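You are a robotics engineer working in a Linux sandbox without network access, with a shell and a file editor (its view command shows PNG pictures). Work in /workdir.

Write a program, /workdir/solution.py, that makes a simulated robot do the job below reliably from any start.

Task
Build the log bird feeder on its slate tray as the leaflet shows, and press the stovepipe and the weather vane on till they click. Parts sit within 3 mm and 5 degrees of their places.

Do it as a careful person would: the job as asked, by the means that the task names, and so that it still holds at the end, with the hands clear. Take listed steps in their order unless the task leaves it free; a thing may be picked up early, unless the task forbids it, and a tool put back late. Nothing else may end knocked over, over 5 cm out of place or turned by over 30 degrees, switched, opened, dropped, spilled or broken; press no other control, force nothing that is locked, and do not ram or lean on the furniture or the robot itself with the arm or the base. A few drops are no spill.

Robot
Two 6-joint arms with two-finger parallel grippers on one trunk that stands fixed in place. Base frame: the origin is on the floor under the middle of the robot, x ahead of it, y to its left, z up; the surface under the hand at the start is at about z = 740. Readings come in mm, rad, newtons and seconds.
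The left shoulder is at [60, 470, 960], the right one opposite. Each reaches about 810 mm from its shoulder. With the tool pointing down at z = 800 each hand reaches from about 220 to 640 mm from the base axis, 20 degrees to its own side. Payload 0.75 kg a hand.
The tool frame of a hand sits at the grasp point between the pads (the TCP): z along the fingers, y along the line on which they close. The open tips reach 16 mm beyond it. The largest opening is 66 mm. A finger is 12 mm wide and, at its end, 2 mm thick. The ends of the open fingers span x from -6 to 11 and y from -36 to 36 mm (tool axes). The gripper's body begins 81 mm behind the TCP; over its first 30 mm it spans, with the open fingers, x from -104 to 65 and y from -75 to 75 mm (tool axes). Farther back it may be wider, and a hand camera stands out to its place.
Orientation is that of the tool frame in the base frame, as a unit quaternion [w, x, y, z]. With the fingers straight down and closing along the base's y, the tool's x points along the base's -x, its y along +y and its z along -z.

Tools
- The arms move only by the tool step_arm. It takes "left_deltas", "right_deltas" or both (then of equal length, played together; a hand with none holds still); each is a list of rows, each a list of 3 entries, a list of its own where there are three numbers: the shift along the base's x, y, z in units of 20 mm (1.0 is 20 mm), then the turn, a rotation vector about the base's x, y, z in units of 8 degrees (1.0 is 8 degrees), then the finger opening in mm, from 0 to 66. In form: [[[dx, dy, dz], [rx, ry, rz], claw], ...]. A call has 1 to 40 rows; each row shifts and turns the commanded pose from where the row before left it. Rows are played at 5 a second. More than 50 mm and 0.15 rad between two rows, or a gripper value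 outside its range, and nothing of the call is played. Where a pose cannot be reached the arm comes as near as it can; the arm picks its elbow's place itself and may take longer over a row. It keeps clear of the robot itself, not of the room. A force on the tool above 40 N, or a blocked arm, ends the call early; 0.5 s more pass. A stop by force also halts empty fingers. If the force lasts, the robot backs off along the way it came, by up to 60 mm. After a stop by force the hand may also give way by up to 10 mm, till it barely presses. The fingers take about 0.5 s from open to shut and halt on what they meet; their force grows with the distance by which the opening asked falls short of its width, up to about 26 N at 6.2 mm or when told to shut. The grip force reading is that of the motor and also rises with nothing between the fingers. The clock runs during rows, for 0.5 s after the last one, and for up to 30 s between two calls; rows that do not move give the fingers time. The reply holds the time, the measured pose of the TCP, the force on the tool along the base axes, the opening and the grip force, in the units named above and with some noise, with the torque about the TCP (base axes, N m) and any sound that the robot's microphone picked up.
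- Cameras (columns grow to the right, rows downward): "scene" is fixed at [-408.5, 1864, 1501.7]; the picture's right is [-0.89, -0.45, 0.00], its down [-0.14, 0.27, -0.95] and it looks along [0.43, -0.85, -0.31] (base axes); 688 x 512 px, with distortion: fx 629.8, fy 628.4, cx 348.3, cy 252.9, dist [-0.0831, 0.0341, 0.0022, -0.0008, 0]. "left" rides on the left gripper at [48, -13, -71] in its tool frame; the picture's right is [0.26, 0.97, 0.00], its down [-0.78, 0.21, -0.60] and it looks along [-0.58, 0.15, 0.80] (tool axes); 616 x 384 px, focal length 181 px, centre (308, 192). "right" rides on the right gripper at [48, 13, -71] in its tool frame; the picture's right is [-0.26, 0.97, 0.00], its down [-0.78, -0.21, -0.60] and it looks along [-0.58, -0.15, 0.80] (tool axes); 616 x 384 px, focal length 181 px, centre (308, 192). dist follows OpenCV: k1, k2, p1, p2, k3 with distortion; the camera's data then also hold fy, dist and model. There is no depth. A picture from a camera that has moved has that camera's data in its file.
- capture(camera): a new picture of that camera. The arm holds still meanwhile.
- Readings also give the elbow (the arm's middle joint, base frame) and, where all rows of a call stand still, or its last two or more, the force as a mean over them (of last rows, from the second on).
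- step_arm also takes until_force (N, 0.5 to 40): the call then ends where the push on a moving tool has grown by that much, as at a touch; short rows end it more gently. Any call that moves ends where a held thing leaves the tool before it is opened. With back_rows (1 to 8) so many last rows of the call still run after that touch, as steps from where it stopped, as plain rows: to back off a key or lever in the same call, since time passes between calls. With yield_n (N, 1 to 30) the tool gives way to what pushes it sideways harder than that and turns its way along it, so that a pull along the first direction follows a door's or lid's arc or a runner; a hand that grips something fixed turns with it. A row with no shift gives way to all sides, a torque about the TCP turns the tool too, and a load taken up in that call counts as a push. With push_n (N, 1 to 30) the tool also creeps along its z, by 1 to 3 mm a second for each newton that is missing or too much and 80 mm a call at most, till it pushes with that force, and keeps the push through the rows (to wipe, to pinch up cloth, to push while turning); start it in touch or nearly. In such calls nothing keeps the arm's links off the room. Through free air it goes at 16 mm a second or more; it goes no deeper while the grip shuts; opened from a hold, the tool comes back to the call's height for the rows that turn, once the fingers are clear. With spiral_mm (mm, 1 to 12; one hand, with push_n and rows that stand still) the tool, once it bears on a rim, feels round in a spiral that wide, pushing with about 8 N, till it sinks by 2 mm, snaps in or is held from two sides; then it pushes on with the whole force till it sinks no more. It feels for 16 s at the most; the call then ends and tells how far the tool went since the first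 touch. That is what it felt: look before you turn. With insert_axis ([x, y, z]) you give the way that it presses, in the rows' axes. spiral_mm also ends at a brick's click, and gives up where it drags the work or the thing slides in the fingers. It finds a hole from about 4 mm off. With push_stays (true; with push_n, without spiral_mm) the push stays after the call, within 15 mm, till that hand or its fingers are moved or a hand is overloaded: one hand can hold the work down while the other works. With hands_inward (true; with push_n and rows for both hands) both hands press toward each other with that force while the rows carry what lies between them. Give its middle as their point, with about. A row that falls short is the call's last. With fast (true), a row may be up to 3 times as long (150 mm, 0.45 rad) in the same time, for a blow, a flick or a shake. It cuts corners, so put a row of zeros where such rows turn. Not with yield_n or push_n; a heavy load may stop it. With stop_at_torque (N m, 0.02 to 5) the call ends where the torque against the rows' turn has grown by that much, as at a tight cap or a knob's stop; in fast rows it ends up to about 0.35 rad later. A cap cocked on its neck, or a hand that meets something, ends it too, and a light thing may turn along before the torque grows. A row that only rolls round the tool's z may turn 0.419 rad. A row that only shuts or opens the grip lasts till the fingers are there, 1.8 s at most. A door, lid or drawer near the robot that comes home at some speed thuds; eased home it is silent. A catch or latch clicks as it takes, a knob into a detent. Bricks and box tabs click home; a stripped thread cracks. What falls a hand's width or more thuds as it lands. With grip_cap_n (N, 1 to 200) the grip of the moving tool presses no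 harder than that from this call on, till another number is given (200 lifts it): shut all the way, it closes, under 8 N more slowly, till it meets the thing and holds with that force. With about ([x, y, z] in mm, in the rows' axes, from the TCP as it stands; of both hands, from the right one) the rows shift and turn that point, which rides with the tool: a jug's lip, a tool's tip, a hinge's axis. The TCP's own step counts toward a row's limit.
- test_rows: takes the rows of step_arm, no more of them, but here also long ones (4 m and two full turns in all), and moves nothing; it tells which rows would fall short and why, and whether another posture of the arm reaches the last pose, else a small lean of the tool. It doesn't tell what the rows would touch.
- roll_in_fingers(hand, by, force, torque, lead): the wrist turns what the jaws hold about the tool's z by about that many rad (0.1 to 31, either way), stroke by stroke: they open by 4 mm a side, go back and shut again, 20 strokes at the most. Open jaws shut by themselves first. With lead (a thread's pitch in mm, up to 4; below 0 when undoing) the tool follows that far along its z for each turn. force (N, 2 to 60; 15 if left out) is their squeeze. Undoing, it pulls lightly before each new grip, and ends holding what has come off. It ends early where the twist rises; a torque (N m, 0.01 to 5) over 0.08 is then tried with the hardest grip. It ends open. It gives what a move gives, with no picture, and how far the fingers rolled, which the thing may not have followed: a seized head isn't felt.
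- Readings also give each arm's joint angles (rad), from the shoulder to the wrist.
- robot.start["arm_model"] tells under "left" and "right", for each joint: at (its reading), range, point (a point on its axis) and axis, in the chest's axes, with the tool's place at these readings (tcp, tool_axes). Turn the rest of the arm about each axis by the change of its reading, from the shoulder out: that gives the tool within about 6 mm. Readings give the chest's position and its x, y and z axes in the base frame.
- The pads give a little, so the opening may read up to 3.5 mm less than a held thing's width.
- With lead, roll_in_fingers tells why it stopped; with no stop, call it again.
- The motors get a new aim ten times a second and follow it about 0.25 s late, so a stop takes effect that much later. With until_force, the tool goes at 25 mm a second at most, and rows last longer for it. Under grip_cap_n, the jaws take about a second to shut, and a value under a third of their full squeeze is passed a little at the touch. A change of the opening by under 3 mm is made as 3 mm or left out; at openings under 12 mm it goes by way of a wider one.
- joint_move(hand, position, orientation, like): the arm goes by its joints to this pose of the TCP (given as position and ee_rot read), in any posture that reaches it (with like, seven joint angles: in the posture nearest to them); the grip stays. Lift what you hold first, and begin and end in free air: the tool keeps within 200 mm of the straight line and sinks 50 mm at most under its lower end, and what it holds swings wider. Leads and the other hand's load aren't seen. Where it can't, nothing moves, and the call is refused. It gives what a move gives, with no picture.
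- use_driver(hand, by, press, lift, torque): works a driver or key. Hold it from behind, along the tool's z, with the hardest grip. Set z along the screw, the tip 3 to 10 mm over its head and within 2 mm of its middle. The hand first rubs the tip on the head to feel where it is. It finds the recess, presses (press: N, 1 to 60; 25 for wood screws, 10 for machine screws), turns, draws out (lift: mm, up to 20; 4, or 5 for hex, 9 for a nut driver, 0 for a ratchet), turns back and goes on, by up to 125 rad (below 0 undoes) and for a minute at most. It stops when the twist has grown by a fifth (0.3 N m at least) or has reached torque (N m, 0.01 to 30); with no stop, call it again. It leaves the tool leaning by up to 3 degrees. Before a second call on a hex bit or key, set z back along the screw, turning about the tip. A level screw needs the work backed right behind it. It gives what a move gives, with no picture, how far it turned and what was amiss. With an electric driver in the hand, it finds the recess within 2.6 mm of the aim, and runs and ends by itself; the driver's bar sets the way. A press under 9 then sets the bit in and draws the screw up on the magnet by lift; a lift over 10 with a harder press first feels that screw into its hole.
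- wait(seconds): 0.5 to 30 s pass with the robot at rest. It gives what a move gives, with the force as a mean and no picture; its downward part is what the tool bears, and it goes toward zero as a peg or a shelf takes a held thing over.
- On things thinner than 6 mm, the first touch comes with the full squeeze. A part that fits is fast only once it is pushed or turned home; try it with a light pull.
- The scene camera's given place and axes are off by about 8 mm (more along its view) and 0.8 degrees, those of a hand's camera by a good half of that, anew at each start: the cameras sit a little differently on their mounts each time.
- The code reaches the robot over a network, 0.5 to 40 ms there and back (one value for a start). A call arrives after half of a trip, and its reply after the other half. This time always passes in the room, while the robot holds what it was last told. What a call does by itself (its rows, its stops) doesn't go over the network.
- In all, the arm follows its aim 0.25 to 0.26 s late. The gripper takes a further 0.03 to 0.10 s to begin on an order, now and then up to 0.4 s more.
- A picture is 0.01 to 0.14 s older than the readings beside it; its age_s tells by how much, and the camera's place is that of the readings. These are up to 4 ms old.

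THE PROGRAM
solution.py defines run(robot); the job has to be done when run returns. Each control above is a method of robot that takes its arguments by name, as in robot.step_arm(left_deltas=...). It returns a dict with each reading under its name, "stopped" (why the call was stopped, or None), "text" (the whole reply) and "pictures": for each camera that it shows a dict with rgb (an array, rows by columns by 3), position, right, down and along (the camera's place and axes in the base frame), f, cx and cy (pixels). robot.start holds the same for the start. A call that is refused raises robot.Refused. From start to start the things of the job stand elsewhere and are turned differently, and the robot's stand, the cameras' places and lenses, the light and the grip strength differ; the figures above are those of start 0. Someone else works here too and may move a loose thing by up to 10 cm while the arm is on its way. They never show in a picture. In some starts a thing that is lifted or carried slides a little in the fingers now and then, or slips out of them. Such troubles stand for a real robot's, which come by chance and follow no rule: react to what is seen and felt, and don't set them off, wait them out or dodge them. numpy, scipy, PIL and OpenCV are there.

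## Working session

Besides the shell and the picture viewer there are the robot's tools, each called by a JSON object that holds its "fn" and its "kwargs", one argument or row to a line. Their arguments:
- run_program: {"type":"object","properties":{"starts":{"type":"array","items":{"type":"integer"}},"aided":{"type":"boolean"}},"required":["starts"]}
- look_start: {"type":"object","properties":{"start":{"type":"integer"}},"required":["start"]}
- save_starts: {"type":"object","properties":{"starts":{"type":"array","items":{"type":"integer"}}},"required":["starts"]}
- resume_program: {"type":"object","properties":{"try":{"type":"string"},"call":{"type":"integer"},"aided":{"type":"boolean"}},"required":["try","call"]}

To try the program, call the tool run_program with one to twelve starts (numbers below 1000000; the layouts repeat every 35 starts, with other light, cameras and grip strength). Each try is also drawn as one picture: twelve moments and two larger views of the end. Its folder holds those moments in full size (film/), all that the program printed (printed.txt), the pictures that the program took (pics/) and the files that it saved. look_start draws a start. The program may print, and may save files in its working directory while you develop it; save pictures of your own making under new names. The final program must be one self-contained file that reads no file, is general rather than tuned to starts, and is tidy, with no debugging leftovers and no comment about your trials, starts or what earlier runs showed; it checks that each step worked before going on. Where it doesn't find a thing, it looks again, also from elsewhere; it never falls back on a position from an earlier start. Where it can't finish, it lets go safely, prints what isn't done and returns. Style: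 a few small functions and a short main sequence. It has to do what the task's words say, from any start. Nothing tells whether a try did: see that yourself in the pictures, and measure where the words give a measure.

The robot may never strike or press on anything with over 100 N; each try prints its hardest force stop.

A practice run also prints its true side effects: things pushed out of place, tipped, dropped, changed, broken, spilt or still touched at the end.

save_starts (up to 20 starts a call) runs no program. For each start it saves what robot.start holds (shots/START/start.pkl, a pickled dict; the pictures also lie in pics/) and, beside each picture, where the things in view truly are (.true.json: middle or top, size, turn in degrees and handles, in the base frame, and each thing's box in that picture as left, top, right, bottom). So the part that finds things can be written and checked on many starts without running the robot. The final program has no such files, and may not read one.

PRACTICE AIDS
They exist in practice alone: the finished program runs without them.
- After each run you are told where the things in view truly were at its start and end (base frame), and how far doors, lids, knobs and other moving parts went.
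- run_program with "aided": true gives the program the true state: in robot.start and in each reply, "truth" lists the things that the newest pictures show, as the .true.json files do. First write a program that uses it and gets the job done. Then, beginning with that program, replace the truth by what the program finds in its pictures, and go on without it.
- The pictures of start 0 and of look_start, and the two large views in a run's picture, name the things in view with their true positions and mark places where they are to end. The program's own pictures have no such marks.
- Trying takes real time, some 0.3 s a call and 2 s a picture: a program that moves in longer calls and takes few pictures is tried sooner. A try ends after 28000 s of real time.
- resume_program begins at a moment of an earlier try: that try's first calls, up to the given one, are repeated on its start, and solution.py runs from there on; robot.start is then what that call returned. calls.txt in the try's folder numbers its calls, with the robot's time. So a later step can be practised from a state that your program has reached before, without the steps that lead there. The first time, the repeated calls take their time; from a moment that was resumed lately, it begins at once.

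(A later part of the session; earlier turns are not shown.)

```bash
cd /workdir; cat dev/src/60_handle.py
```

```text
# ---------------------------------------------------------------- taking and setting down

def squarings(held):
    """The poses in the hand that the flat pads can turn a part to: a flat face, or else a round side, against them."""
    x, y, z = held[:3, :3].T
    faces = unit(np.array([x, y, z, y + z, y - z]))
    for normal in [*faces, *-faces, *(unit(Y - axis[1] * axis) for axis in (x, z) if abs(axis[1]) < 0.62)]:
        if normal[1] > 0.78:
            squared = pose(rotation=turn(unit(np.cross(normal, Y)) * np.arccos(min(normal[1], 1)))) @ held
            yield shifted(squared, -Y * squared[1, 3])


def locate_load(site, arm, view, guesses=()):
    """Measure how the part sits in the fingers; tells whether it was seen there."""
    loads = [arm.load.at(arm.tool @ frame) for frame in [*guesses, arm.load.frame]]
    if arm.load.name == 'perch':
        found, seen = snap(view, doubles(loads[0]), site.besides(), (3, 1, 1, 0.1, 1.5, 1), (8, 4, 2, 2), loads[0].frame)
    else:
        hinge, fitting = arm.tool @ pose(TIPS - 4 * Z), (site.besides(), (3, 2, 3, 4, 6, 4), (12, 8, 4, 2, 2), arm.tool)
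        found, seen = snap(view, loads, *fitting)
        if found < 0.75:
            tilts = [seen.at(hinge @ pose(rotation=spin(Y, tilt)) @ inv(hinge) @ loads[0].frame) for tilt in (12, -12, 25, -25)]
            twists = [seen.at(seen.frame @ pose(rotation=spin(Z, twist))) for twist in (15, -15, 30, -30) * (seen.name == 'vane')]
            better, turned = snap(view, twists + tilts, *fitting)
            found, seen = max((found, seen), (better - 0.2, turned), key=merit)
    dbg('    load', found, misfit(inv(arm.tool) @ seen.frame @ inv(arm.load.frame), np.eye(4)))
    show('load %.2f' % found, view, [seen], site.besides())
    if arm.gap < EMPTY:
        raise Setback(f'the {seen.name} has slipped out')
    sure = found > (0.55 if 'log' in seen.name else 0.4)
    arm.load = seen.at(inv(arm.tool) @ (seen if sure else loads[0]).frame)
    return sure


def approach(site, part, arm, grasp, opening):
    """Have a close look at a part and bring the fingers to it; gives the part as seen."""
    site.go(arm, standoff(part.frame @ grasp), opening=opening)
    view = arm.look()
    site.refresh(view, part)
    found, seen = snap_loose(view, part, site.besides(part), (20, 12, 8, 4, 2, 2), True)
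    quality = found * agreement(view, seen, site.besides(part))[0]
    dbg('    look %.2f' % quality, misfit(seen.frame, part.frame))
    show('pick %.2f' % quality, view, [seen], site.besides(part))
    if quality < (0.6 if 'log' in part.name else 0.42) or taken(seen.heart, site.besides(part), 0):
        site.refind(view, part)
        raise Setback(f'the {part.name} is not where it was')
    lowest, tool = moved(seen.frame, seen.shape.corners)[:, 2].min(), seen.frame @ grasp
    known = site.loose[site.loose.index(part)] = seen.at(raised(seen.frame, (TABLE - lowest) * (lowest < TABLE + 6)))
    if abs(misfit(seen.frame, part.frame)).max() > 12 or np.isinf(arm.strain(known.frame @ grasp)):
        raise Setback(f'the {part.name} has moved')
    arm.glide(tool @ pose((0, 0, -25)), tool, step=8, rests=2)
    return known, seen


def take(site, part, arm, grasp):
    """Pinch a part and lift it."""
    width = 60 if 'gable' in part.name and abs(grasp[0, 1]) > 0.7 else WIDTH[part.name]
    site.tried.append((part.name, arm, grasp))
    known, seen = approach(site, part, arm, grasp, min(round(width + 12), 66))
    tool = seen.frame @ grasp
    arm.settle(tool, (1.5, 1.5, 1.5))
    arm.grip(0, grip_cap_n=200)
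    dbg('    gap', arm.gap, misfit(arm.tool, tool))
    if not -4 < arm.gap - width < 8:
        raise Setback(f'the fingers missed the {part.name}')
    site.loose.remove(known)
    arm.load = seen.at(inv(arm.tool) @ seen.frame)
    arm.glide(raised(arm.tool, 40), step=10, rests=2)
    if not locate_load(site, arm, arm.look(), squarings(arm.load.frame)) and part.name != 'perch':
        arm.glide(tool, step=6, rests=2)
        let_go(site, arm)
        raise Setback(f'the {part.name} was taken badly')


def drag(site, log, arm, stance, shift):
    """Press the shut fingertips into a log's notch and draw it along the table."""
    known, seen = approach(site, log, arm, stance, 0)
    tool = raised(seen.frame @ stance, -6)
    site.loose.remove(known)
    site.lost.append(seen.at(shifted(seen.frame, shift / 2)))
    arm.glide(tool, shifted(tool, shift), step=4, rests=2)
    dbg('    dragged', shift, diff(arm.tool, shifted(tool, shift)))
    arm.glide(raised(arm.tool, 50), step=8)


def fetch(site, name):
    """Take a part of a kind; but first deal with a part that is misplaced or out of reach, or that lies in the way."""
    site.search({thing.name for thing in site.lost} | ({name} - {thing.name for thing in site.loose}))
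    if not (parts := [thing for thing in site.loose if thing.name == name]):
        raise Failure(f'no {name} was found')
    for thing in (thing for thing in site.loose if misplaced(site, thing)):
        if move := route_for(site, thing.name, thing).start([thing], direct=thing.name == name):
            return take(site, *move)
        if 'log' in thing.name and not site.tray.holds(thing.heart, 8) and (pull := tow(site, thing)):
            return drag(site, thing, *pull)
    if move := route_for(site, name).start(parts):
        return take(site, *move)
    for thing in hindrances(site, parts):
        if move := route_for(site, thing.name).start([thing], direct=False):
            return take(site, *move)
    for log in parts * ('log' in name):
        if pull := tow(site, log):
            return drag(site, log, *pull)
    site.lose(parts[0])
    raise Setback(f'no {name} can be reached')


def let_go(site, arm):
    """Open the fingers and draw the hand up; the part counts as lost till it is seen again."""
    site.lost.append(arm.held)
    arm.load = None
    arm.grip(min(round(arm.gap + 13), 66))
    arm.glide(raised(arm.tool, 20), raised(arm.tool @ pose((0, 0, -20)), 35), step=8, rests=2)


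def set_down(site, arm, spot):
    """Put the held part on a free spot of the table, or as near over it as the hand gets."""
    site.go(arm, arm.bringing(raised(spot, 40)))
    locate_load(site, arm, arm.look())
    tool = arm.bringing(spot)
    tool = raised(tool, max(Relief(site.besides()).dip(tool, *hand_points(opening_for(arm.load.name))) - 2, -1))
    arm.glide(raised(tool, 15), tool, step=5, rests=2)
    arm.settle(tool, (9, 9, 2))
    let_go(site, arm)
    part = site.lost.pop()
    site.loose.append(part.at(shifted(spot, (part.frame - spot)[:3, 3] * (1, 1, 0))))


# ---------------------------------------------------------------- building

def survey(site, arm, place, tray=None):
    """Measure the load and the tray in one picture; gives the tray's frame, which stays as given if it is hidden."""
    view = arm.look()
    if not locate_load(site, arm, view):
        raise Setback(f'the {arm.load.name} is not seen in the hand')
    if (tray := site.sight(view, place[:3, 3], [arm.held], tray, tray)) is None:
        site.refind_tray()
        raise Setback('the tray was not in its place')
    if np.isinf(arm.strain(arm.bringing(tray @ place))):
        raise Setback(f'the {arm.load.name} cannot reach its place as it is held')
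    return tray


def thread(site, arm, tray, rim):
    """Circle with the held part on the pins' tips, wider and wider, till it sinks onto them; gives the tray's frame."""
    centre = np.array([0, 0, -8.0])
    arm.glide(*(arm.bringing(tray @ raised(rim, height)) for height in (7, -7)), step=3)
    for count in range(24):
        if count % 6 == 0:
            tray = survey(site, arm, rim, tray)
        error = (arm.held.frame - tray @ rim)[:3, 3]
        dbg('      thread', count, centre, error)
        if error[2] < -4.5:
            return survey(site, arm, rim, tray) if count % 6 else tray
        if count > 5 and norm(error[:2]) > 11:
            break
        centre[:2] = (centre - (0.3 if count % 6 else 0.7) * error)[:2].clip(-6, 6)
        leads = [centre + (2 + count / 5) * spin(Z, 130 * count + angle) @ X for angle in (0, 45, 90)]
        arm.follow([arm.joints(arm.bringing(shifted(tray @ rim, lead))) for lead in leads])
    raise Setback(f'the {arm.load.name} did not go on')


def lower(arm, seat):
    """Take the held part down its pins; gives the height at which it stopped."""
    while (height := arm.held.frame[2, 3] - seat[2, 3]) > 2.5:
        arm.glide(arm.bringing(raised(seat, max(height - 25, -3))), step=5)
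        dbg('      lower', diff(arm.held.frame, seat))
        if arm.held.frame[2, 3] - seat[2, 3] > height - 1:
            break
    return height


def holes(name):
    return np.outer((-1, 1), PINNED.get(name, 0) * X)


def check_pins(part, rim, depth):
    """Make sure that each hole of a part has sunk onto its pin by this much."""
    error = moved(part.frame, holes(part.name)) - moved(rim, holes(part.name))
    dbg('    threaded', misfit(part.frame, rim))
    if norm(error[:, :2], axis=1).max() > 5 or error[:, 2].max() > -depth or norm(misfit(part.frame, rim)[3:5]) > 14:
        raise Setback(f'the {part.name} is not on its pins')


def insert(site, arm, route, place):
    """Bring the held part over its place and down into it."""
    aside = 120 * SIGN[arm.side] * (route.name == 'roof')
    site.go(arm, arm.bringing(site.tray.frame @ shifted(place, (0, aside, route.slide + HOVER))))
    tray = survey(site, arm, place)
    if route.name == 'perch':
        tool = arm.bringing(tray @ shifted(place, (-3.5, 0, 8)))
        arm.glide(raised(tool, 8), tool, step=4, rests=2)
        return arm.settle(tool, (1.2, 1.2, 3))
    rim = raised(place, route.slide)
    if aside:
        site.go(arm, arm.bringing(tray @ raised(rim, HOVER)))
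    arm.glide(arm.bringing(tray @ raised(rim, 7)), step=5, rests=2)
    tray = thread(site, arm, survey(site, arm, place, tray), rim)
    check_pins(arm.held, tray @ rim, 2)
    points, margins = hand_points(opening_for(route.name))
    drop = np.clip(route.relief.dip(arm.bringing(site.tray.frame @ place), points, margins), 0, route.allowed + 3)
    if route.name in PRESSED:
        return lower(arm, pose(moved(tray, place[:3, 3] + drop * Z), arm.held.frame[:3, :3]))
    for _ in range(3):
        if lower(arm, tray @ raised(place, drop)) < 7:
            break
        tray = survey(site, arm, rim, tray)
        check_pins(arm.held, tray @ rim, 8)


def view_aslant(site, arm, swerve):
    """A slanting picture of the place that is due and the tray's frame in it, or None for both."""
    name, place, _ = site.due
    part = Thing(name, site.tray.frame @ place)
    stances = product((200, 240, 300), (0,), (35, 20), np.multiply((1, 0.5), swerve * SIGN[arm.side]))
    with site.including(part):
        view = site.look_at(arm, part.frame[:3, 3], stances)
        return view, view and site.sight(view, place[:3, 3])


def measure(view, part, others):
    """A part as a picture shows it near its seat, as (quality, thing)."""
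    return fit(view, [part], others, (1.5, 1.5, 3, 2, 3, 3), (12, 8, 4, 2, 2), part.frame)


def seated(seen, part):
    return np.all(abs(misfit(seen.frame, part.frame)) < (5 if part.name in PRESSED else (2.5, 2.5, 3, 3, 2.5, 2.5)))


def judge(view, part, others, slide):
    """What suits a picture best, as (quality, thing): a part in its seat, hanging above it, or with one end beside its pin."""
    quality, seen = measure(view, part, others)
    dbg('    inspect', quality, misfit(seen.frame, part.frame))
    if quality > (0.25 if part.name in PRESSED else 0.9) and seated(seen, part):
        return quality, seen
    frames = [raised(part.frame, height) for height in np.arange(4, slide + 4, 8)]
    frames += [part.frame @ pose(hole + 4 * Z, spin(Z, yaw)) @ pose(-hole) for hole, yaw in product(holes(part.name), (12, -12))]
    rival, stuck = fit(view, [part.at(frame) for frame in frames], others, (2, 2, 5, 7, 7, 3), (12, 8, 4, 2, 2))
    dbg('    rival', rival, misfit(stuck.frame, part.frame))
    return (rival, stuck) if rival > quality + 0.06 else (quality, seen)


def inspect(site):
    """Whether the part that is due sits in its place, seen if need be from two sides; one that is stuck there is loose."""
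    name, place, slide = site.due
    arm, needed, stuck = min(site.arms, key=lambda arm: arm.parked), 0.25 if name in PRESSED else 0.55, []
    for swerve in (0, 35):
        view, tray = view_aslant(site, arm, swerve)
        if tray is None:
            site.refind_tray()
            continue
        part, others = Thing(name, tray @ place), site.feeder(tray) + site.loose
        quality, seen = judge(view, part, others, slide)
        show('inspect %.2f' % quality, view, [seen], others)
        if seated(seen, part) and quality > max([needed, *map(merit, stuck)]):
            return True
        if not seated(seen, part) and misfit(seen.frame, part.frame)[2] > -4:
            dbg('    hanging', quality, misfit(seen.frame, part.frame))
            stuck.append((quality * site.credit(seen), seen))
    site.loose += [seen for quality, seen in sorted(stuck, key=merit)[-1:] if quality > needed]
    return False


def stance_costs(site, part, tools):
    """For each arm, the effort of bringing its fingertips down to each of these poses at a part."""
    relief = Relief(site.besides(part))
    return np.array([effort(arm, relief, opening_for(part.name), tools, raised(tools, 35)) + tools[:, 2, 2] for arm in site.arms])


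def perch_heights(view, seat):
    """How far above its seat the bright top of the perch is seen against the slate, towards either end."""
    heights, skyward = np.arange(-6, 16, 0.25), unit(np.cross(X, moved(inv(seat), view.camera[:3, 3])))
    result = []
    for end in (-1, 1):
        points = np.arange(22, 43, 2)[:, None, None] * end * X + heights[:, None] * Z + 6 * np.sign(skyward[2]) * skyward
        profile = np.median(view.colours(view.pixels(moved(seat, points)))[..., 0], axis=0)
        edge = 6 + np.argmax(profile[:-12] - profile[12:])
        result.append(heights[edge] if profile[edge - 6] > 1.35 * profile[edge + 6] else np.nan)
    return np.array(result)


def nudge(site, place, end):
    """Push an end of the perch off the cradle's wall with the shut fingertips, so that it drops in."""
    part = Thing('perch', site.tray.frame @ place)
    stances = np.array([pinch((82 * end, place[1, 3], 30.5), yaw, roll, pitch, 0)
                        for yaw, roll, pitch in product((0, 180), (0, 15, -15, 30, -30), PITCHES[:9])])
    costs = stance_costs(site, part, site.tray.frame @ stances) + [[0.3 * arm.parked] for arm in site.arms]
    if np.isfinite(costs.min()):
        side, index = np.unravel_index(costs.argmin(), costs.shape)
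        arm, stance = site.arms[side], stances[index]
        site.go(arm, site.tray.frame @ raised(stance, 30), opening=24)
        tray = site.sight(arm.look(), stance[:3, 3], [part], otherwise=site.tray.frame)
        arm.glide(tray @ stance, step=6, rests=2, opening=0)
        arm.settle(tray @ stance, (4, 2, 1.5))
        arm.glide(tray @ shifted(stance, -22 * end * X), step=3, rests=2)
        dbg('    nudged', end, arm.side, diff(arm.tool, tray @ shifted(stance, -22 * end * X)))
        arm.glide(tray @ shifted(stance, (-16 * end, 0, 12)), tray @ shifted(stance, (-16 * end, 0, 45)), step=8)


def seat_perch(site, place):
    """Work the perch, dropped with its near end on the wall, into both cradles."""
    end = -1
    for swerve in (-35, -50):
        with suppress(Setback):
            nudge(site, place, end)
        view, tray = view_aslant(site, site.arms[int(place[1, 3] < 0)], swerve)
        heights = np.full(2, np.nan) if tray is None else perch_heights(view, tray @ place)
        dbg('    perch', heights)
        show('perch', view, [Thing('perch', site.tray.frame @ place if tray is None else tray @ place)], site.besides())
        if -1.5 < heights.min() and heights.max() < 4 and np.ptp(heights) < 2.5:
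            return
        end = np.sign(heights[1] - heights[0]) if np.ptp(heights) > 1.5 else -end
    wedged = heights.min() > 3 and np.ptp(heights) < 2.5  # it then stands on edge
    site.loose.append(Thing('perch', site.tray.frame @ place @ pose(2 * Z, spin(X, -45 * np.sign(place[1, 3]) * wedged))))
    raise Setback('the perch does not lie in its cradles')


def straighten(arm, tool):
    """Turn the vane on its pin by pinching the fish between the flat pads."""
    arm.glide(raised(tool, 15), step=5, rests=2)
    arm.settle(raised(tool, 15), (0.8, 0.8, 3))
    arm.grip(0, grip_cap_n=200)
    arm.grip(20)


def press(site, arm, part, stance):
    """Press the pipe or the vane straight down with the fingertips, harder and harder, till it clicks."""
    place, tray = inv(site.tray.frame) @ part.frame, site.tray.frame
    site.go(arm, raised(part.frame @ stance, 35), opening=20)
    for height in (16, 6):
        view = arm.look()
        if (tray := site.sight(view, place[:3, 3], [], tray, tray if height < 10 else None)) is None:
            raise Setback('the feeder is not in its place')
        if part.name == 'vane':
            quality, seen = measure(view, part.at(tray @ place), site.feeder(tray))
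            dbg('    vane', quality, misfit(seen.frame, tray @ place))
            show('vane %.2f' % quality, view, [seen], site.feeder(tray))
            if quality < 0.4 or abs(misfit(seen.frame, tray @ place)[5]) > 2:
                straighten(arm, tray @ place @ stance)
        arm.glide(raised(tray @ place @ stance, height), step=5, rests=2)
    tool, lead = tray @ place @ stance, np.zeros(2)
    arm.grip(9)
    arm.settle(raised(tool, 4), (1, 1, 4))
    for force in (1.5, 3, *range(5, 30, 3)):
        error = (tool - arm.tool)[:3, 3]
        lead += 0.5 * (error[:2] - error[:2].clip(-0.8, 0.8))
        arm.push(shifted(tool, (*lead, -error[2])), force)
        dbg('    push', force, diff(arm.tool, tool), np.array(arm.reply[arm.side + '_mean force']), arm.gap)
        if arm.clicked:
            break


def press_home(site, name, place):
    """Press the pipe or the vane till it clicks, from another side each time."""
    tried = np.zeros((len(site.arms), len(stances := pressings(name))))
    for _ in range(5):
        part = Thing(name, site.tray.frame @ place)
        costs = stance_costs(site, part, part.frame @ stances)
        if any(arm.clicked for arm in site.arms) or np.isinf(costs.min()):
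            break
        side, stance = np.unravel_index((costs + tried).argmin(), costs.shape)
        arm, tried[side] = site.arms[side], tried[side] + 0.5 * (stances[:, :3, 2] @ stances[stance, :3, 2] > 0.95)
        dbg('  press', arm.side, costs[side, stance], stances[stance, :3, 2])
        with suppress(Setback), site.including(part):
            press(site, arm, part, stances[stance])
        with suppress(Setback):
            arm.glide(raised(arm.tool, 3), rests=2)
            arm.glide(raised(arm.tool, 40), step=6, opening=16)
        if not arm.clicked and not inspect(site):
            raise Setback(f'the {name} is off its pin')
    if not any(arm.clicked for arm in site.arms):
        raise Failure(f'the {name} did not click')


def secure(site):
    """Finish off the part that has been put in its place, and count it as built."""
    name, place, _ = site.due
    if name == 'perch':
        seat_perch(site, place)
    elif name in PRESSED:
        press_home(site, name, place)
    site.built.append(Thing(name, site.tray.frame @ place))


def deliver(site, arm, may_insert):
    """Put the held part in its place, or else on the table for a better grasp; tells whether it went in its place."""
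    route = route_for(site, arm.load.name)
    due = route.name == site.due[0]
    if not (due and may_insert) or (place := route.place(arm)) is None:
        if (spot := route.spot(arm, apart=not due)) is None:
            raise Failure(f'there is nowhere to put the {route.name}')
        dbg('  stage', spot[:3, 3], heading(spot))
        set_down(site, arm, spot)
        return False
    for hand in site.arms:
        hand.clicked = False
    try:
        insert(site, arm, route, place)
    except Setback:
        if not arm.clicked:
            raise
    let_go(site, arm)
    return True


def recover(site):
    """After a setback, get the hands free and empty."""
    for arm in (arm for arm in site.arms if not arm.parked):
        if arm.load and arm.gap < EMPTY:
            site.lost.append(arm.held)
            arm.load = None
        with suppress(Setback):
            if not arm.load:
                arm.grip(max(arm.opening, min(arm.gap + 12, 66), 30))
        with suppress(Setback):
            arm.glide(raised(arm.tool @ pose((0, 0, -10 * (not arm.load))), 25), step=8)


def install(site):
    """Fetch the part that is due and build it in; what is done next always follows from what is known by then."""
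    name, deliveries, site.tried = site.due[0], 0, []
    for site.attempt in range(40):
        try:
            if arm := next((arm for arm in site.arms if arm.load), None):
                deliveries += 1
                if deliver(site, arm, deliveries <= 2) and name not in PINNED:
                    return secure(site)
            elif site.attempt and site.missing()[name] and inspect(site):
                return secure(site)
            else:
                deliveries = 0
                fetch(site, name)
        except Setback as setback:
            dbg('  SETBACK', setback)
            recover(site)
    raise Failure(f'the {name} would not go into its place')
```

```bash
cd /workdir; cat dev/src/70_main.py dev/src/40_setup.py
```

```text
# ---------------------------------------------------------------- the job

def get_ready(robot):
    """Calibrate the arms, and find the tray and the parts."""
    arms = [Arm(robot, side) for side in SIGN]
    site = Site(arms, calibrate(arms))
    site.search(KIT, tumbled=False)
    return site


def withdraw(site):
    """Put down whatever is still held, and take both hands away from the work."""
    for arm in site.arms:
        with suppress(Setback, Failure):
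            if arm.load and (spot := route_for(site, arm.load.name).spot(arm, apart=True)) is not None:
                set_down(site, arm, spot)
        with suppress(Setback, Failure):
            if arm.load:
                let_go(site, arm)
            arm.park(Relief(site.besides()))


def run(robot):
    site = None
    try:
        site = get_ready(robot)
        for _ in STEPS:
            install(site)
    except (Failure, Setback, robot.Refused) as reason:
        remaining = STEPS[len(site.built) - 1:] if site else STEPS
        print(f'Stopped, because {reason}. Not done: {", ".join(name for name, _, _ in remaining)}.')
    if site:
        withdraw(site)
# ---------------------------------------------------------------- getting to know the arms

def find_mount(arm):
    """Where the camera sits on the hand, by the outline of the fingertips in its last picture."""
    tips, roots = ([(Shape(finger_solids(arm.gap, *span)), np.eye(4))] for span in ((0, 1), (1, 5)))
    fits = []
    for along in (0, -10, 10, 20):
        camera = nominal_mount(arm.side) @ pose((0, 0, along))
        motion, found = align(View(arm.picture, camera, arm.white), tips, roots, camera,
                              (5, 5, 10, 0.15, 0.15, 0.3), (30, 16, 8, 4, 2), spacing=2)
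        fits.append((found, inv(motion) @ camera))
    return max(fits, key=merit)[1]


def typical(frames):
    """The one of several frames that lies nearest to the others."""
    positions = np.array(frames)[:, :3, 3]
    return frames[norm(positions - positions[:, None], axis=2).sum(axis=1).argmin()]


def level(tray):
    """A frame of the tray, set flat on the table."""
    return pose((*tray[:2, 3], resting('tray')[2, 3]), spin(Z, heading(tray)))


def spot_tray(view, expected, feeder=lambda frame: [Thing('tray', frame)]):
    """The tray's frame in a picture, or None; feeder gives the things that stand at a frame of the tray."""
    def starts():
        yield from expected
        for share, (_, tray) in product((0, 0.1, -0.1), guesses(view, 'tray', 0, [], view.camera[:3, 3], 450)[:4]):
            yield shifted(tray.frame, share * (view.camera - tray.frame)[:3, 3])
    best, result = 0.6, None
    for frame in starts():
        for reaches in ((20, 12, 8), (8, 4, 2, 2)):
            motion, found = align(view, feeder(frame), [], frame, (10, 10, 25, 3, 3, 5), reaches)
            frame = motion @ frame
        if found > best:
            best, result = found, frame
        if best > 0.72:
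            break
    return result


def fit_arms(sightings, mounts, tray):
    """Set the joints' offsets and the cameras' turn so that all sightings of the tray agree; gives its frame."""
    tips = pose(TIPS)

    def apply(x):
        for arm, angles in zip(mounts, np.radians(x[3:]).reshape(-1, 9)):
            arm.offsets, arm.mount = angles[:6], tips @ pose(rotation=turn(angles[6:])) @ inv(tips) @ typical(mounts[arm])
        return level(pose(x[:3], spin(Z, x[2])))

    def errors(x):
        frame = apply(x)
        return np.concatenate([x[3:] / np.tile([2] * 6 + [0.45] * 3, len(mounts))] + [
            misfit(forward(arm.side, read + arm.offsets) @ arm.mount @ seen, frame) / (1, 1, 1.5, 0.4, 0.4, 0.3)
            for arm, read, seen in sightings])
    start = np.concatenate([tray[:2, 3], [heading(tray)], np.zeros(9 * len(mounts))])
    x = least_squares(errors, least_squares(errors, start).x, loss='soft_l1', f_scale=2).x
    return apply(x)


def calibrate(arms):
    """Show the tray to both hands from several sides; gives its frame."""
    sightings, mounts, tray = [], {arm: [find_mount(arm)] for arm in arms}, None
    arms[1].park(Relief([]))
    for arm in arms:
        rough = [(np.array([460, y * SIGN[arm.side], TABLE]), 360, roll) for roll in (0, 70) for y in (30, 200, -140)]
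        close = [(270, 0, 0, 0), (250, 100, 25, -25), (290, -100, 0, 0), (250, -50, 35, 25), (300, 150, 10, 0), (240, 45, 0, 20)]
        while close:
            known = any(other is arm for other, _, _ in sightings)
            if not known and not rough:
                raise Failure('the tray was not found')
            goal = arm.viewpoint(tray[:3, 3], *close.pop(0)) if known else arm.viewpoint(*rough.pop(0))
            if goal is not None:
                arm.swing(goal, Relief([]))
                view = arm.look()
                mounts[arm].append(find_mount(arm))
                seen = spot_tray(view, [] if tray is None else [tray])
                if seen is not None:
                    sightings.append((arm, arm.read, inv(view.camera) @ seen))
                    tray = fit_arms(sightings, mounts, seen if tray is None else tray)
        arm.park(Relief([]))
    dbg('mounts', [np.array([misfit(m, nominal_mount(arm.side))[2] for m in mounts[arm]]) for arm in arms])
    dbg('calibrated', len(sightings), tray[:3, 3], heading(tray), [np.degrees(arm.offsets) for arm in arms])
    return tray
```

```bash
cd /workdir; cat dev/src/30_arm.py
```

```text
# ---------------------------------------------------------------- the arms

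SIGN = {'left': 1, 'right': -1}
UPPER_ARM, FOREARM, HAND, CRANK = 305.84, 300.0, 199.72, 0.19607
FINGER = [(16, -0.8, 9.2, 0.1, 1.6), (-20, -13.5, 16.5, 3.4, 17), (-43, -21, 25.5, 5.3, 29),
          (-53, -23, 29, 6, 30), (-65, -23, 27, 6, 30), (-81, -23, 21, 6, 25)]
TIPS = np.array([4.0, 0, 16])
BODY = [(both(28), both(76), -112, -74), ((-105, -35), both(42), -135, -81), ((40, 66), both(32), -111, -66)]
BALLS = np.array([(0, 45, -80, 55), (0, -45, -80, 55), (0, 30, -20, 43), (0, -30, -20, 43), (-85, 0, -105, 52),
                  (35, 0, -95, 52), (0, 0, -150, 62)])  # around the hand: middle and radius
TRUNK_FRONT, TRUNK_TOP = 160, 820
STIFFNESS = np.array([220, 220, 230, 80, 80, 20])  # N m / rad
LIMITS = np.array([(-1.7, -0.9, 0.5, -2.9, 0.3, -2.9), (1.7, 1.21, 2.6, 2.9, 2.1, 2.9)])


def finger_solids(gap, first, last):
    """Both fingers between two of their sections, each given as z and its ranges in x and y."""
    points = np.vstack([box((x0, x1), (y0, y1), (z,)) for z, x0, x1, y0, y1 in FINGER[first:last + 1]])
    return [('finger', (points + (0, gap / 2, 0)) * (1, side, 1)) for side in (1, -1)]


@cache
def hand_points(gap):
    """Points on the hand, and for each the margin that it needs."""
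    depths, *ranges = np.transpose(FINGER)
    groups = [(lattice(both(25), both(30), (-235, -160), 40), 3)]
    for z, side in product((16, 10, 3, -4, -12, -20, -31, -43, -55, -68), (1, -1)):
        x0, x1, y0, y1 = (np.interp(-z, -depths, column) for column in ranges)
        margin = (z < -10) + (z < -40)
        groups.append((lattice((x0, x1), (y0 + gap / 2, y1 + gap / 2), (z, z), 8 + 7 * margin) * (1, side, 1), margin))
    for x, y, back, front in BODY:
        groups += [(lattice(x, y, (front, front), 15), 2), (lattice(x, y, (back, back), 40), 3)]
    return np.vstack([points for points, _ in groups]), np.concatenate([[margin] * len(points) for points, margin in groups])


class Relief:
    """The heights of things over the table, to keep the hands clear of them."""

    def __init__(self, things):
        self.levels = np.full((len(UPWARD), len(GRID[0]), len(GRID[1])), TABLE, np.float32)
        self.levels[:, GRID[0] < TRUNK_FRONT + 30] = TRUNK_TOP - 10
        for window, heights in (thing.stamp for thing in things):
            np.maximum(self.levels[window], heights, out=self.levels[window])
        self.levels += np.float32(UPWARD)[:, None, None]

    def dip(self, frames, points, margins):
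        """How deep points that ride on each of the frames reach into the relief."""
        frames = frames[..., :3, :].astype(np.float32)
        x, y, z = np.moveaxis(frames[..., :3] @ np.float32(points.T) + frames[..., 3:], -2, 0)
        rows, columns = (((c - float(axis[0] - 1)) / 2).astype(int).clip(0, len(axis) - 1) for axis, c in zip(GRID, (x, y)))
        return (self.levels[np.minimum(margins, len(UPWARD) - 1), rows, columns] - z).max(axis=-1)

    def free(self, frames, name):
        """Whether the table is bare under and around a part in each of the frames."""
        shadows = frames.copy()
        shadows[..., 2, :] = 0, 0, 0, TABLE + UPWARD[3] + 1
        return self.dip(shadows, SHAPES[name].filling, 3) < 0


def nominal_mount(side):
    k = -SIGN[side]
    axes = [[-0.2562 * k, 0.9666, 0], [-0.776, -0.2055 * k, -0.5964], [-0.5765, -0.153 * k, 0.8027]]
    return pose((48.1, 12.8 * k, -71), Rotation.from_matrix(np.transpose(axes)).as_matrix())


def camera_pose(picture):
    axes = np.transpose([picture['right'], picture['down'], picture['along']])
    return pose(picture['position'], Rotation.from_matrix(axes).as_matrix())


def table_colour(picture):
    """The colour that the table has in this camera's pictures."""
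    view = View(picture, camera_pose(picture), None)
    pixels = np.stack(np.meshgrid(np.arange(0, 616, 3), np.arange(0, 135, 3)), axis=-1)
    x, y, _ = np.moveaxis(view.on_level(pixels, TABLE), -1, 0)
    colours = view.colours(pixels)[(x > 290) & (x < 600) & (abs(y) < 450)]
    warmth = np.log(colours[:, 0] + 4) - np.log(colours[:, 2] + 4)
    return np.median(colours[(abs(warmth - 0.28) < 0.2) & (colours[:, 1] > np.percentile(colours[:, 1], 40))], axis=0)


def shoulder(side):
    return np.array([60.0, 470 * SIGN[side], 960])


def forward(side, q):
    upper = turn(Z * q[0]) @ turn(Y * (q[1] + CRANK))
    fore = turn(Z * q[0]) @ turn(Y * (q[1] + q[2]))
    hand = fore @ turn(Z * q[3]) @ turn(Y * q[4]) @ turn(Z * q[5])
    return pose(shoulder(side) + UPPER_ARM * upper[:, 2] + FOREARM * fore[:, 2] + HAND * hand[:, 2], hand)


def inverse(side, tools):
    """The joint angles for one or many tool poses; the arm is stretched where they are too far."""
    x, y, z = np.moveaxis(tools[..., :3, 3] - HAND * tools[..., :3, 2] - shoulder(side), -1, 0)
    bend = np.arccos(((x * x + y * y + z * z - UPPER_ARM ** 2 - FOREARM ** 2) / (2 * UPPER_ARM * FOREARM)).clip(-1, 1))
    waist = np.arctan2(y, x)
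    lift = np.arctan2(np.hypot(x, y), z) - np.arctan2(FOREARM * np.sin(bend), UPPER_ARM + FOREARM * np.cos(bend))
    fore = Rotation.from_euler('ZY', np.stack([waist, lift + bend], axis=-1).reshape(-1, 2)).as_matrix()
    wrist = fore.reshape(*waist.shape, 3, 3).swapaxes(-1, -2) @ tools[..., :3, :3]
    return np.stack([waist, lift - CRANK, bend + CRANK, np.arctan2(wrist[..., 1, 2], wrist[..., 0, 2]),
                     np.arccos(wrist[..., 2, 2].clip(-1, 1)), np.arctan2(wrist[..., 2, 1], -wrist[..., 2, 0])], axis=-1)


def friction(q):
    """How far each joint sags from its command, and the half width of its dead band."""
    load = 7.2 * np.sin(q[1] + CRANK) + 4.0 * np.sin(q[1] + q[2])
    return np.array([0, 3.2 * load, 5, 0, 1, 0]) / 1000, np.array([3, 10 + 1.5 * load, 5.5, 2.5, 3, 3.5]) / 1000


class Setback(Exception):
    """A step went wrong; the job goes on from what is seen next."""


class Failure(Exception):
    """The job cannot go on."""


class Arm:
    """One arm with its camera. Its poses are true ones: those of the readings plus the joints' offsets."""

    def __init__(self, robot, side):
        self.robot, self.side, self.picture = robot, side, robot.start['pictures'][side]
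        self.offsets, self.mount, self.white = np.zeros(6), nominal_mount(side), table_colour(self.picture)
        self.opening, self.clicked, self.knocks = 66.0, False, 0
        self.note(robot.start)
        self.aim, self.slack, self.astray, self.parked, self.load = self.read, np.zeros(6), True, False, None

    def listen(self, reply):
        self.clicked |= any(sound in str(reply.get('heard')) for sound in ('snap', 'click'))
        return reply

    def note(self, reply):
        self.reply, self.gap = self.listen(reply), reply[self.side + '_finger_gap']
        rotation = Rotation.from_quat(np.roll(reply[self.side + '_ee_rot'], -1)).as_matrix()
        self.read = inverse(self.side, pose(reply[self.side + '_position'], rotation))

    @property
    def tool(self):
        return forward(self.side, self.read + self.offsets)

    def joints(self, tools):
        """The readings at which the tool truly has these poses."""
        return inverse(self.side, tools) - self.offsets

    @property
    def held(self):
        return self.load.at(self.tool @ self.load.frame)

    def bringing(self, frames):
        """The tool poses that bring the load to these frames."""
        return frames @ inv(self.load.frame)

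    def strain(self, tools):
        """0 where the joints are far from their limits and the hand from the trunk, 1 at a limit, infinite beyond."""
        q = self.joints(tools)
        x, _, z = np.moveaxis(tools[..., :3, :3] @ BALLS[:, :3].T + tools[..., :3, 3:], -2, 0)
        clear = np.hypot((x - TRUNK_FRONT).clip(0), (z - TRUNK_TOP).clip(0)) - BALLS[:, 3]
        wrist = norm(tools[..., :2, 3] - HAND * tools[..., :2, 2], axis=-1)
        room = np.min([np.minimum(q - LIMITS[0], LIMITS[1] - q).min(axis=-1) / 0.3, clear.min(axis=-1) / 20, wrist / 30 - 5], axis=0)
        return np.where(room < 0, np.inf, (1 - room).clip(0) ** 2)

    def viewpoint(self, target, distance, roll=0, lean=0, swerve=0):
        """A tool pose from which the camera sees a point, leaning outward no more than the reach needs."""
        bearing = np.degrees(np.arctan2(*(target - shoulder(self.side))[1::-1])) + swerve
        for lean in range(lean, 65, 4):
            rotation = spin(Z, bearing) @ spin(Y, -lean) @ DOWNWARD @ spin(Z, roll)
            tool = pose(target - rotation @ (self.mount[:3, 3] + distance * np.array([-0.2, 0, 0.98])), rotation)
            if self.strain(tool) < 1:
                return tool
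        return None

    def play(self, aims, opening=None, rests=1, **options):
        """Send joint aims as rows."""
        self.opening = self.opening if opening is None else opening
        aims = [self.aim, *aims]
        aims += aims[-1:] * rests
        rows = []
        for start, end in zip(aims, aims[1:]):
            first, last = forward(self.side, start), forward(self.side, end)
            count = int(max(norm(last[:3, 3] - first[:3, 3]) / 40, norm(turn_vector(last[:3, :3] @ first[:3, :3].T)) / 0.13)) + 1
            poses = [forward(self.side, q) for q in np.linspace(start, end, count + 1)]
            rows += [[((b[:3, 3] - a[:3, 3]) / 20).tolist(), (np.degrees(turn_vector(b[:3, :3] @ a[:3, :3].T)) / 8).tolist(),
                      float(self.opening)] for a, b in zip(poses, poses[1:])]
        for first in range(0, len(rows), 40):
            self.note(self.robot.step_arm(**{self.side + '_deltas': rows[first:first + 40]}, **options))
            if self.reply['stopped'] or any('out of reach' in key for key in self.reply):
                self.aim, self.astray = self.read - friction(self.read)[0], True
                self.knocks += 'force' in str(self.reply['stopped'])
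                if self.knocks > 5:
                    raise Failure(f'the {self.side} hand keeps running into something')
                raise Setback(self.reply['stopped'] or 'a pose was out of reach')
        self.aim = aims[-1]

    def follow(self, path, **options):
        """Take the joints along a path of readings, leading each by its sag and its dead band."""
        aims, last = [], self.read.copy()
        for q in path:
            moving = abs(q - last) > 0.0015
            self.slack[moving], last[moving] = np.sign(q - last)[moving], q[moving]
            sag, band = friction(q)
            aims.append(q - sag + self.slack * band)
        self.play(aims, **options)

    def resync(self):
        """Make the robot's commanded pose known again; for use in free air."""
        self.aim, self.astray = self.read - friction(self.read)[0], False
        tool = forward(self.side, self.aim)
        self.note(self.robot.joint_move(hand=self.side, position=tool[:3, 3].tolist(),
                                        orientation=np.roll(Rotation.from_matrix(tool[:3, :3]).as_quat(), 1).tolist()))

    def swing(self, goal, relief, **options):
        """Move nearly straight in joint space, rising as far as it takes to pass over everything."""
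        if self.astray:
            self.resync()
        if self.load and (depth := relief.dip(self.held.frame, self.load.shape.filling, 1)) > 0:
            self.glide(raised(self.tool, depth + 10), step=5, rests=2)
        start, end, self.parked = self.read, self.joints(goal), False
        count = int(max(norm(goal[:3, 3] - self.tool[:3, 3]) / 25, abs(end - start).max() / 0.12)) + 2
        tools = np.array([forward(self.side, q + self.offsets) for q in np.linspace(start, end, count)])
        points, margins = hand_points(round(self.gap))
        lift = relief.dip(tools, points, margins + 3)
        if self.load:
            lift = np.maximum(lift, relief.dip(tools @ self.load.frame, self.load.shape.filling, 4))
        lift = maximum_filter1d(lift.clip(0), 3)
        tools[:, 2, 3] += np.minimum(np.maximum.accumulate(lift), np.maximum.accumulate(lift[::-1])[::-1])
        wrist = tools[:, :3, 3] - HAND * tools[:, :3, 2] - shoulder(self.side)
        excess = 1 - np.sqrt(597 ** 2 - wrist[:, 2:] ** 2) / norm(wrist[:, :2], axis=1, keepdims=True)
        tools[:, :2, 3] -= wrist[:, :2] * excess.clip(0)
        self.glide(*tools, goal, step=30, rests=2, **options)

    def glide(self, *goals, step=12, **options):
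        """Move the tool in straight lines, by about step millimetres a row."""
        poses = [self.tool]
        for goal in goals:
            poses += list(between(poses[-1], goal, step))
        self.follow(self.joints(np.array(poses[1:])), **options)

    def settle(self, goal, tolerance=(1.2, 1.2, 2.0)):
        """Work off what the joints' friction has left of the way to a pose, without bearing on what is below."""
        lead = np.zeros(3)
        for _ in range(3):
            error = goal[:3, 3] - self.tool[:3, 3]
            dbg('      settle', error, self.reply[self.side + '_force'][2])
            if self.reply[self.side + '_force'][2] > 12:
                goal, lead[2], error[2] = raised(goal, 0.5 - error[2]), 0, 0
            elif np.all(abs(error) < tolerance):
                break
            lead += 0.5 * error
            self.follow([self.joints(shifted(goal, lead))])

    def push(self, tool, force):
        """Bear down with the fingertips at a pose, leading each joint by the twist that its share of the force takes."""
        q = self.joints(tool)
        heights = [moved(forward(self.side, q + step), TIPS)[2] for step in np.vstack([np.zeros(6), np.eye(6) / 1000])]
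        torques, (sag, band) = force * (heights[0] - np.array(heights[1:])), friction(q)
        self.slack = np.tanh(torques / STIFFNESS / band * 4)
        self.play([q - sag + self.slack * band + torques / STIFFNESS], rests=3)

    def grip(self, opening, **options):
        self.play([], opening, rests=4, **options)

    def look(self):
        self.picture = self.listen(self.robot.capture(camera=self.side))['pictures'][self.side]
        self.read = inverse(self.side, camera_pose(self.picture) @ inv(nominal_mount(self.side)))
        fingers = Shape(finger_solids(self.gap, 0, 1) + finger_solids(self.gap, 1, 5))
        return View(self.picture, self.tool @ self.mount, self.white, [(fingers, inv(self.mount))])

    def park(self, relief):
        if not self.parked:
            self.swing(pose((300, 440 * SIGN[self.side], 1020), DOWNWARD), relief)
            self.parked = True
```

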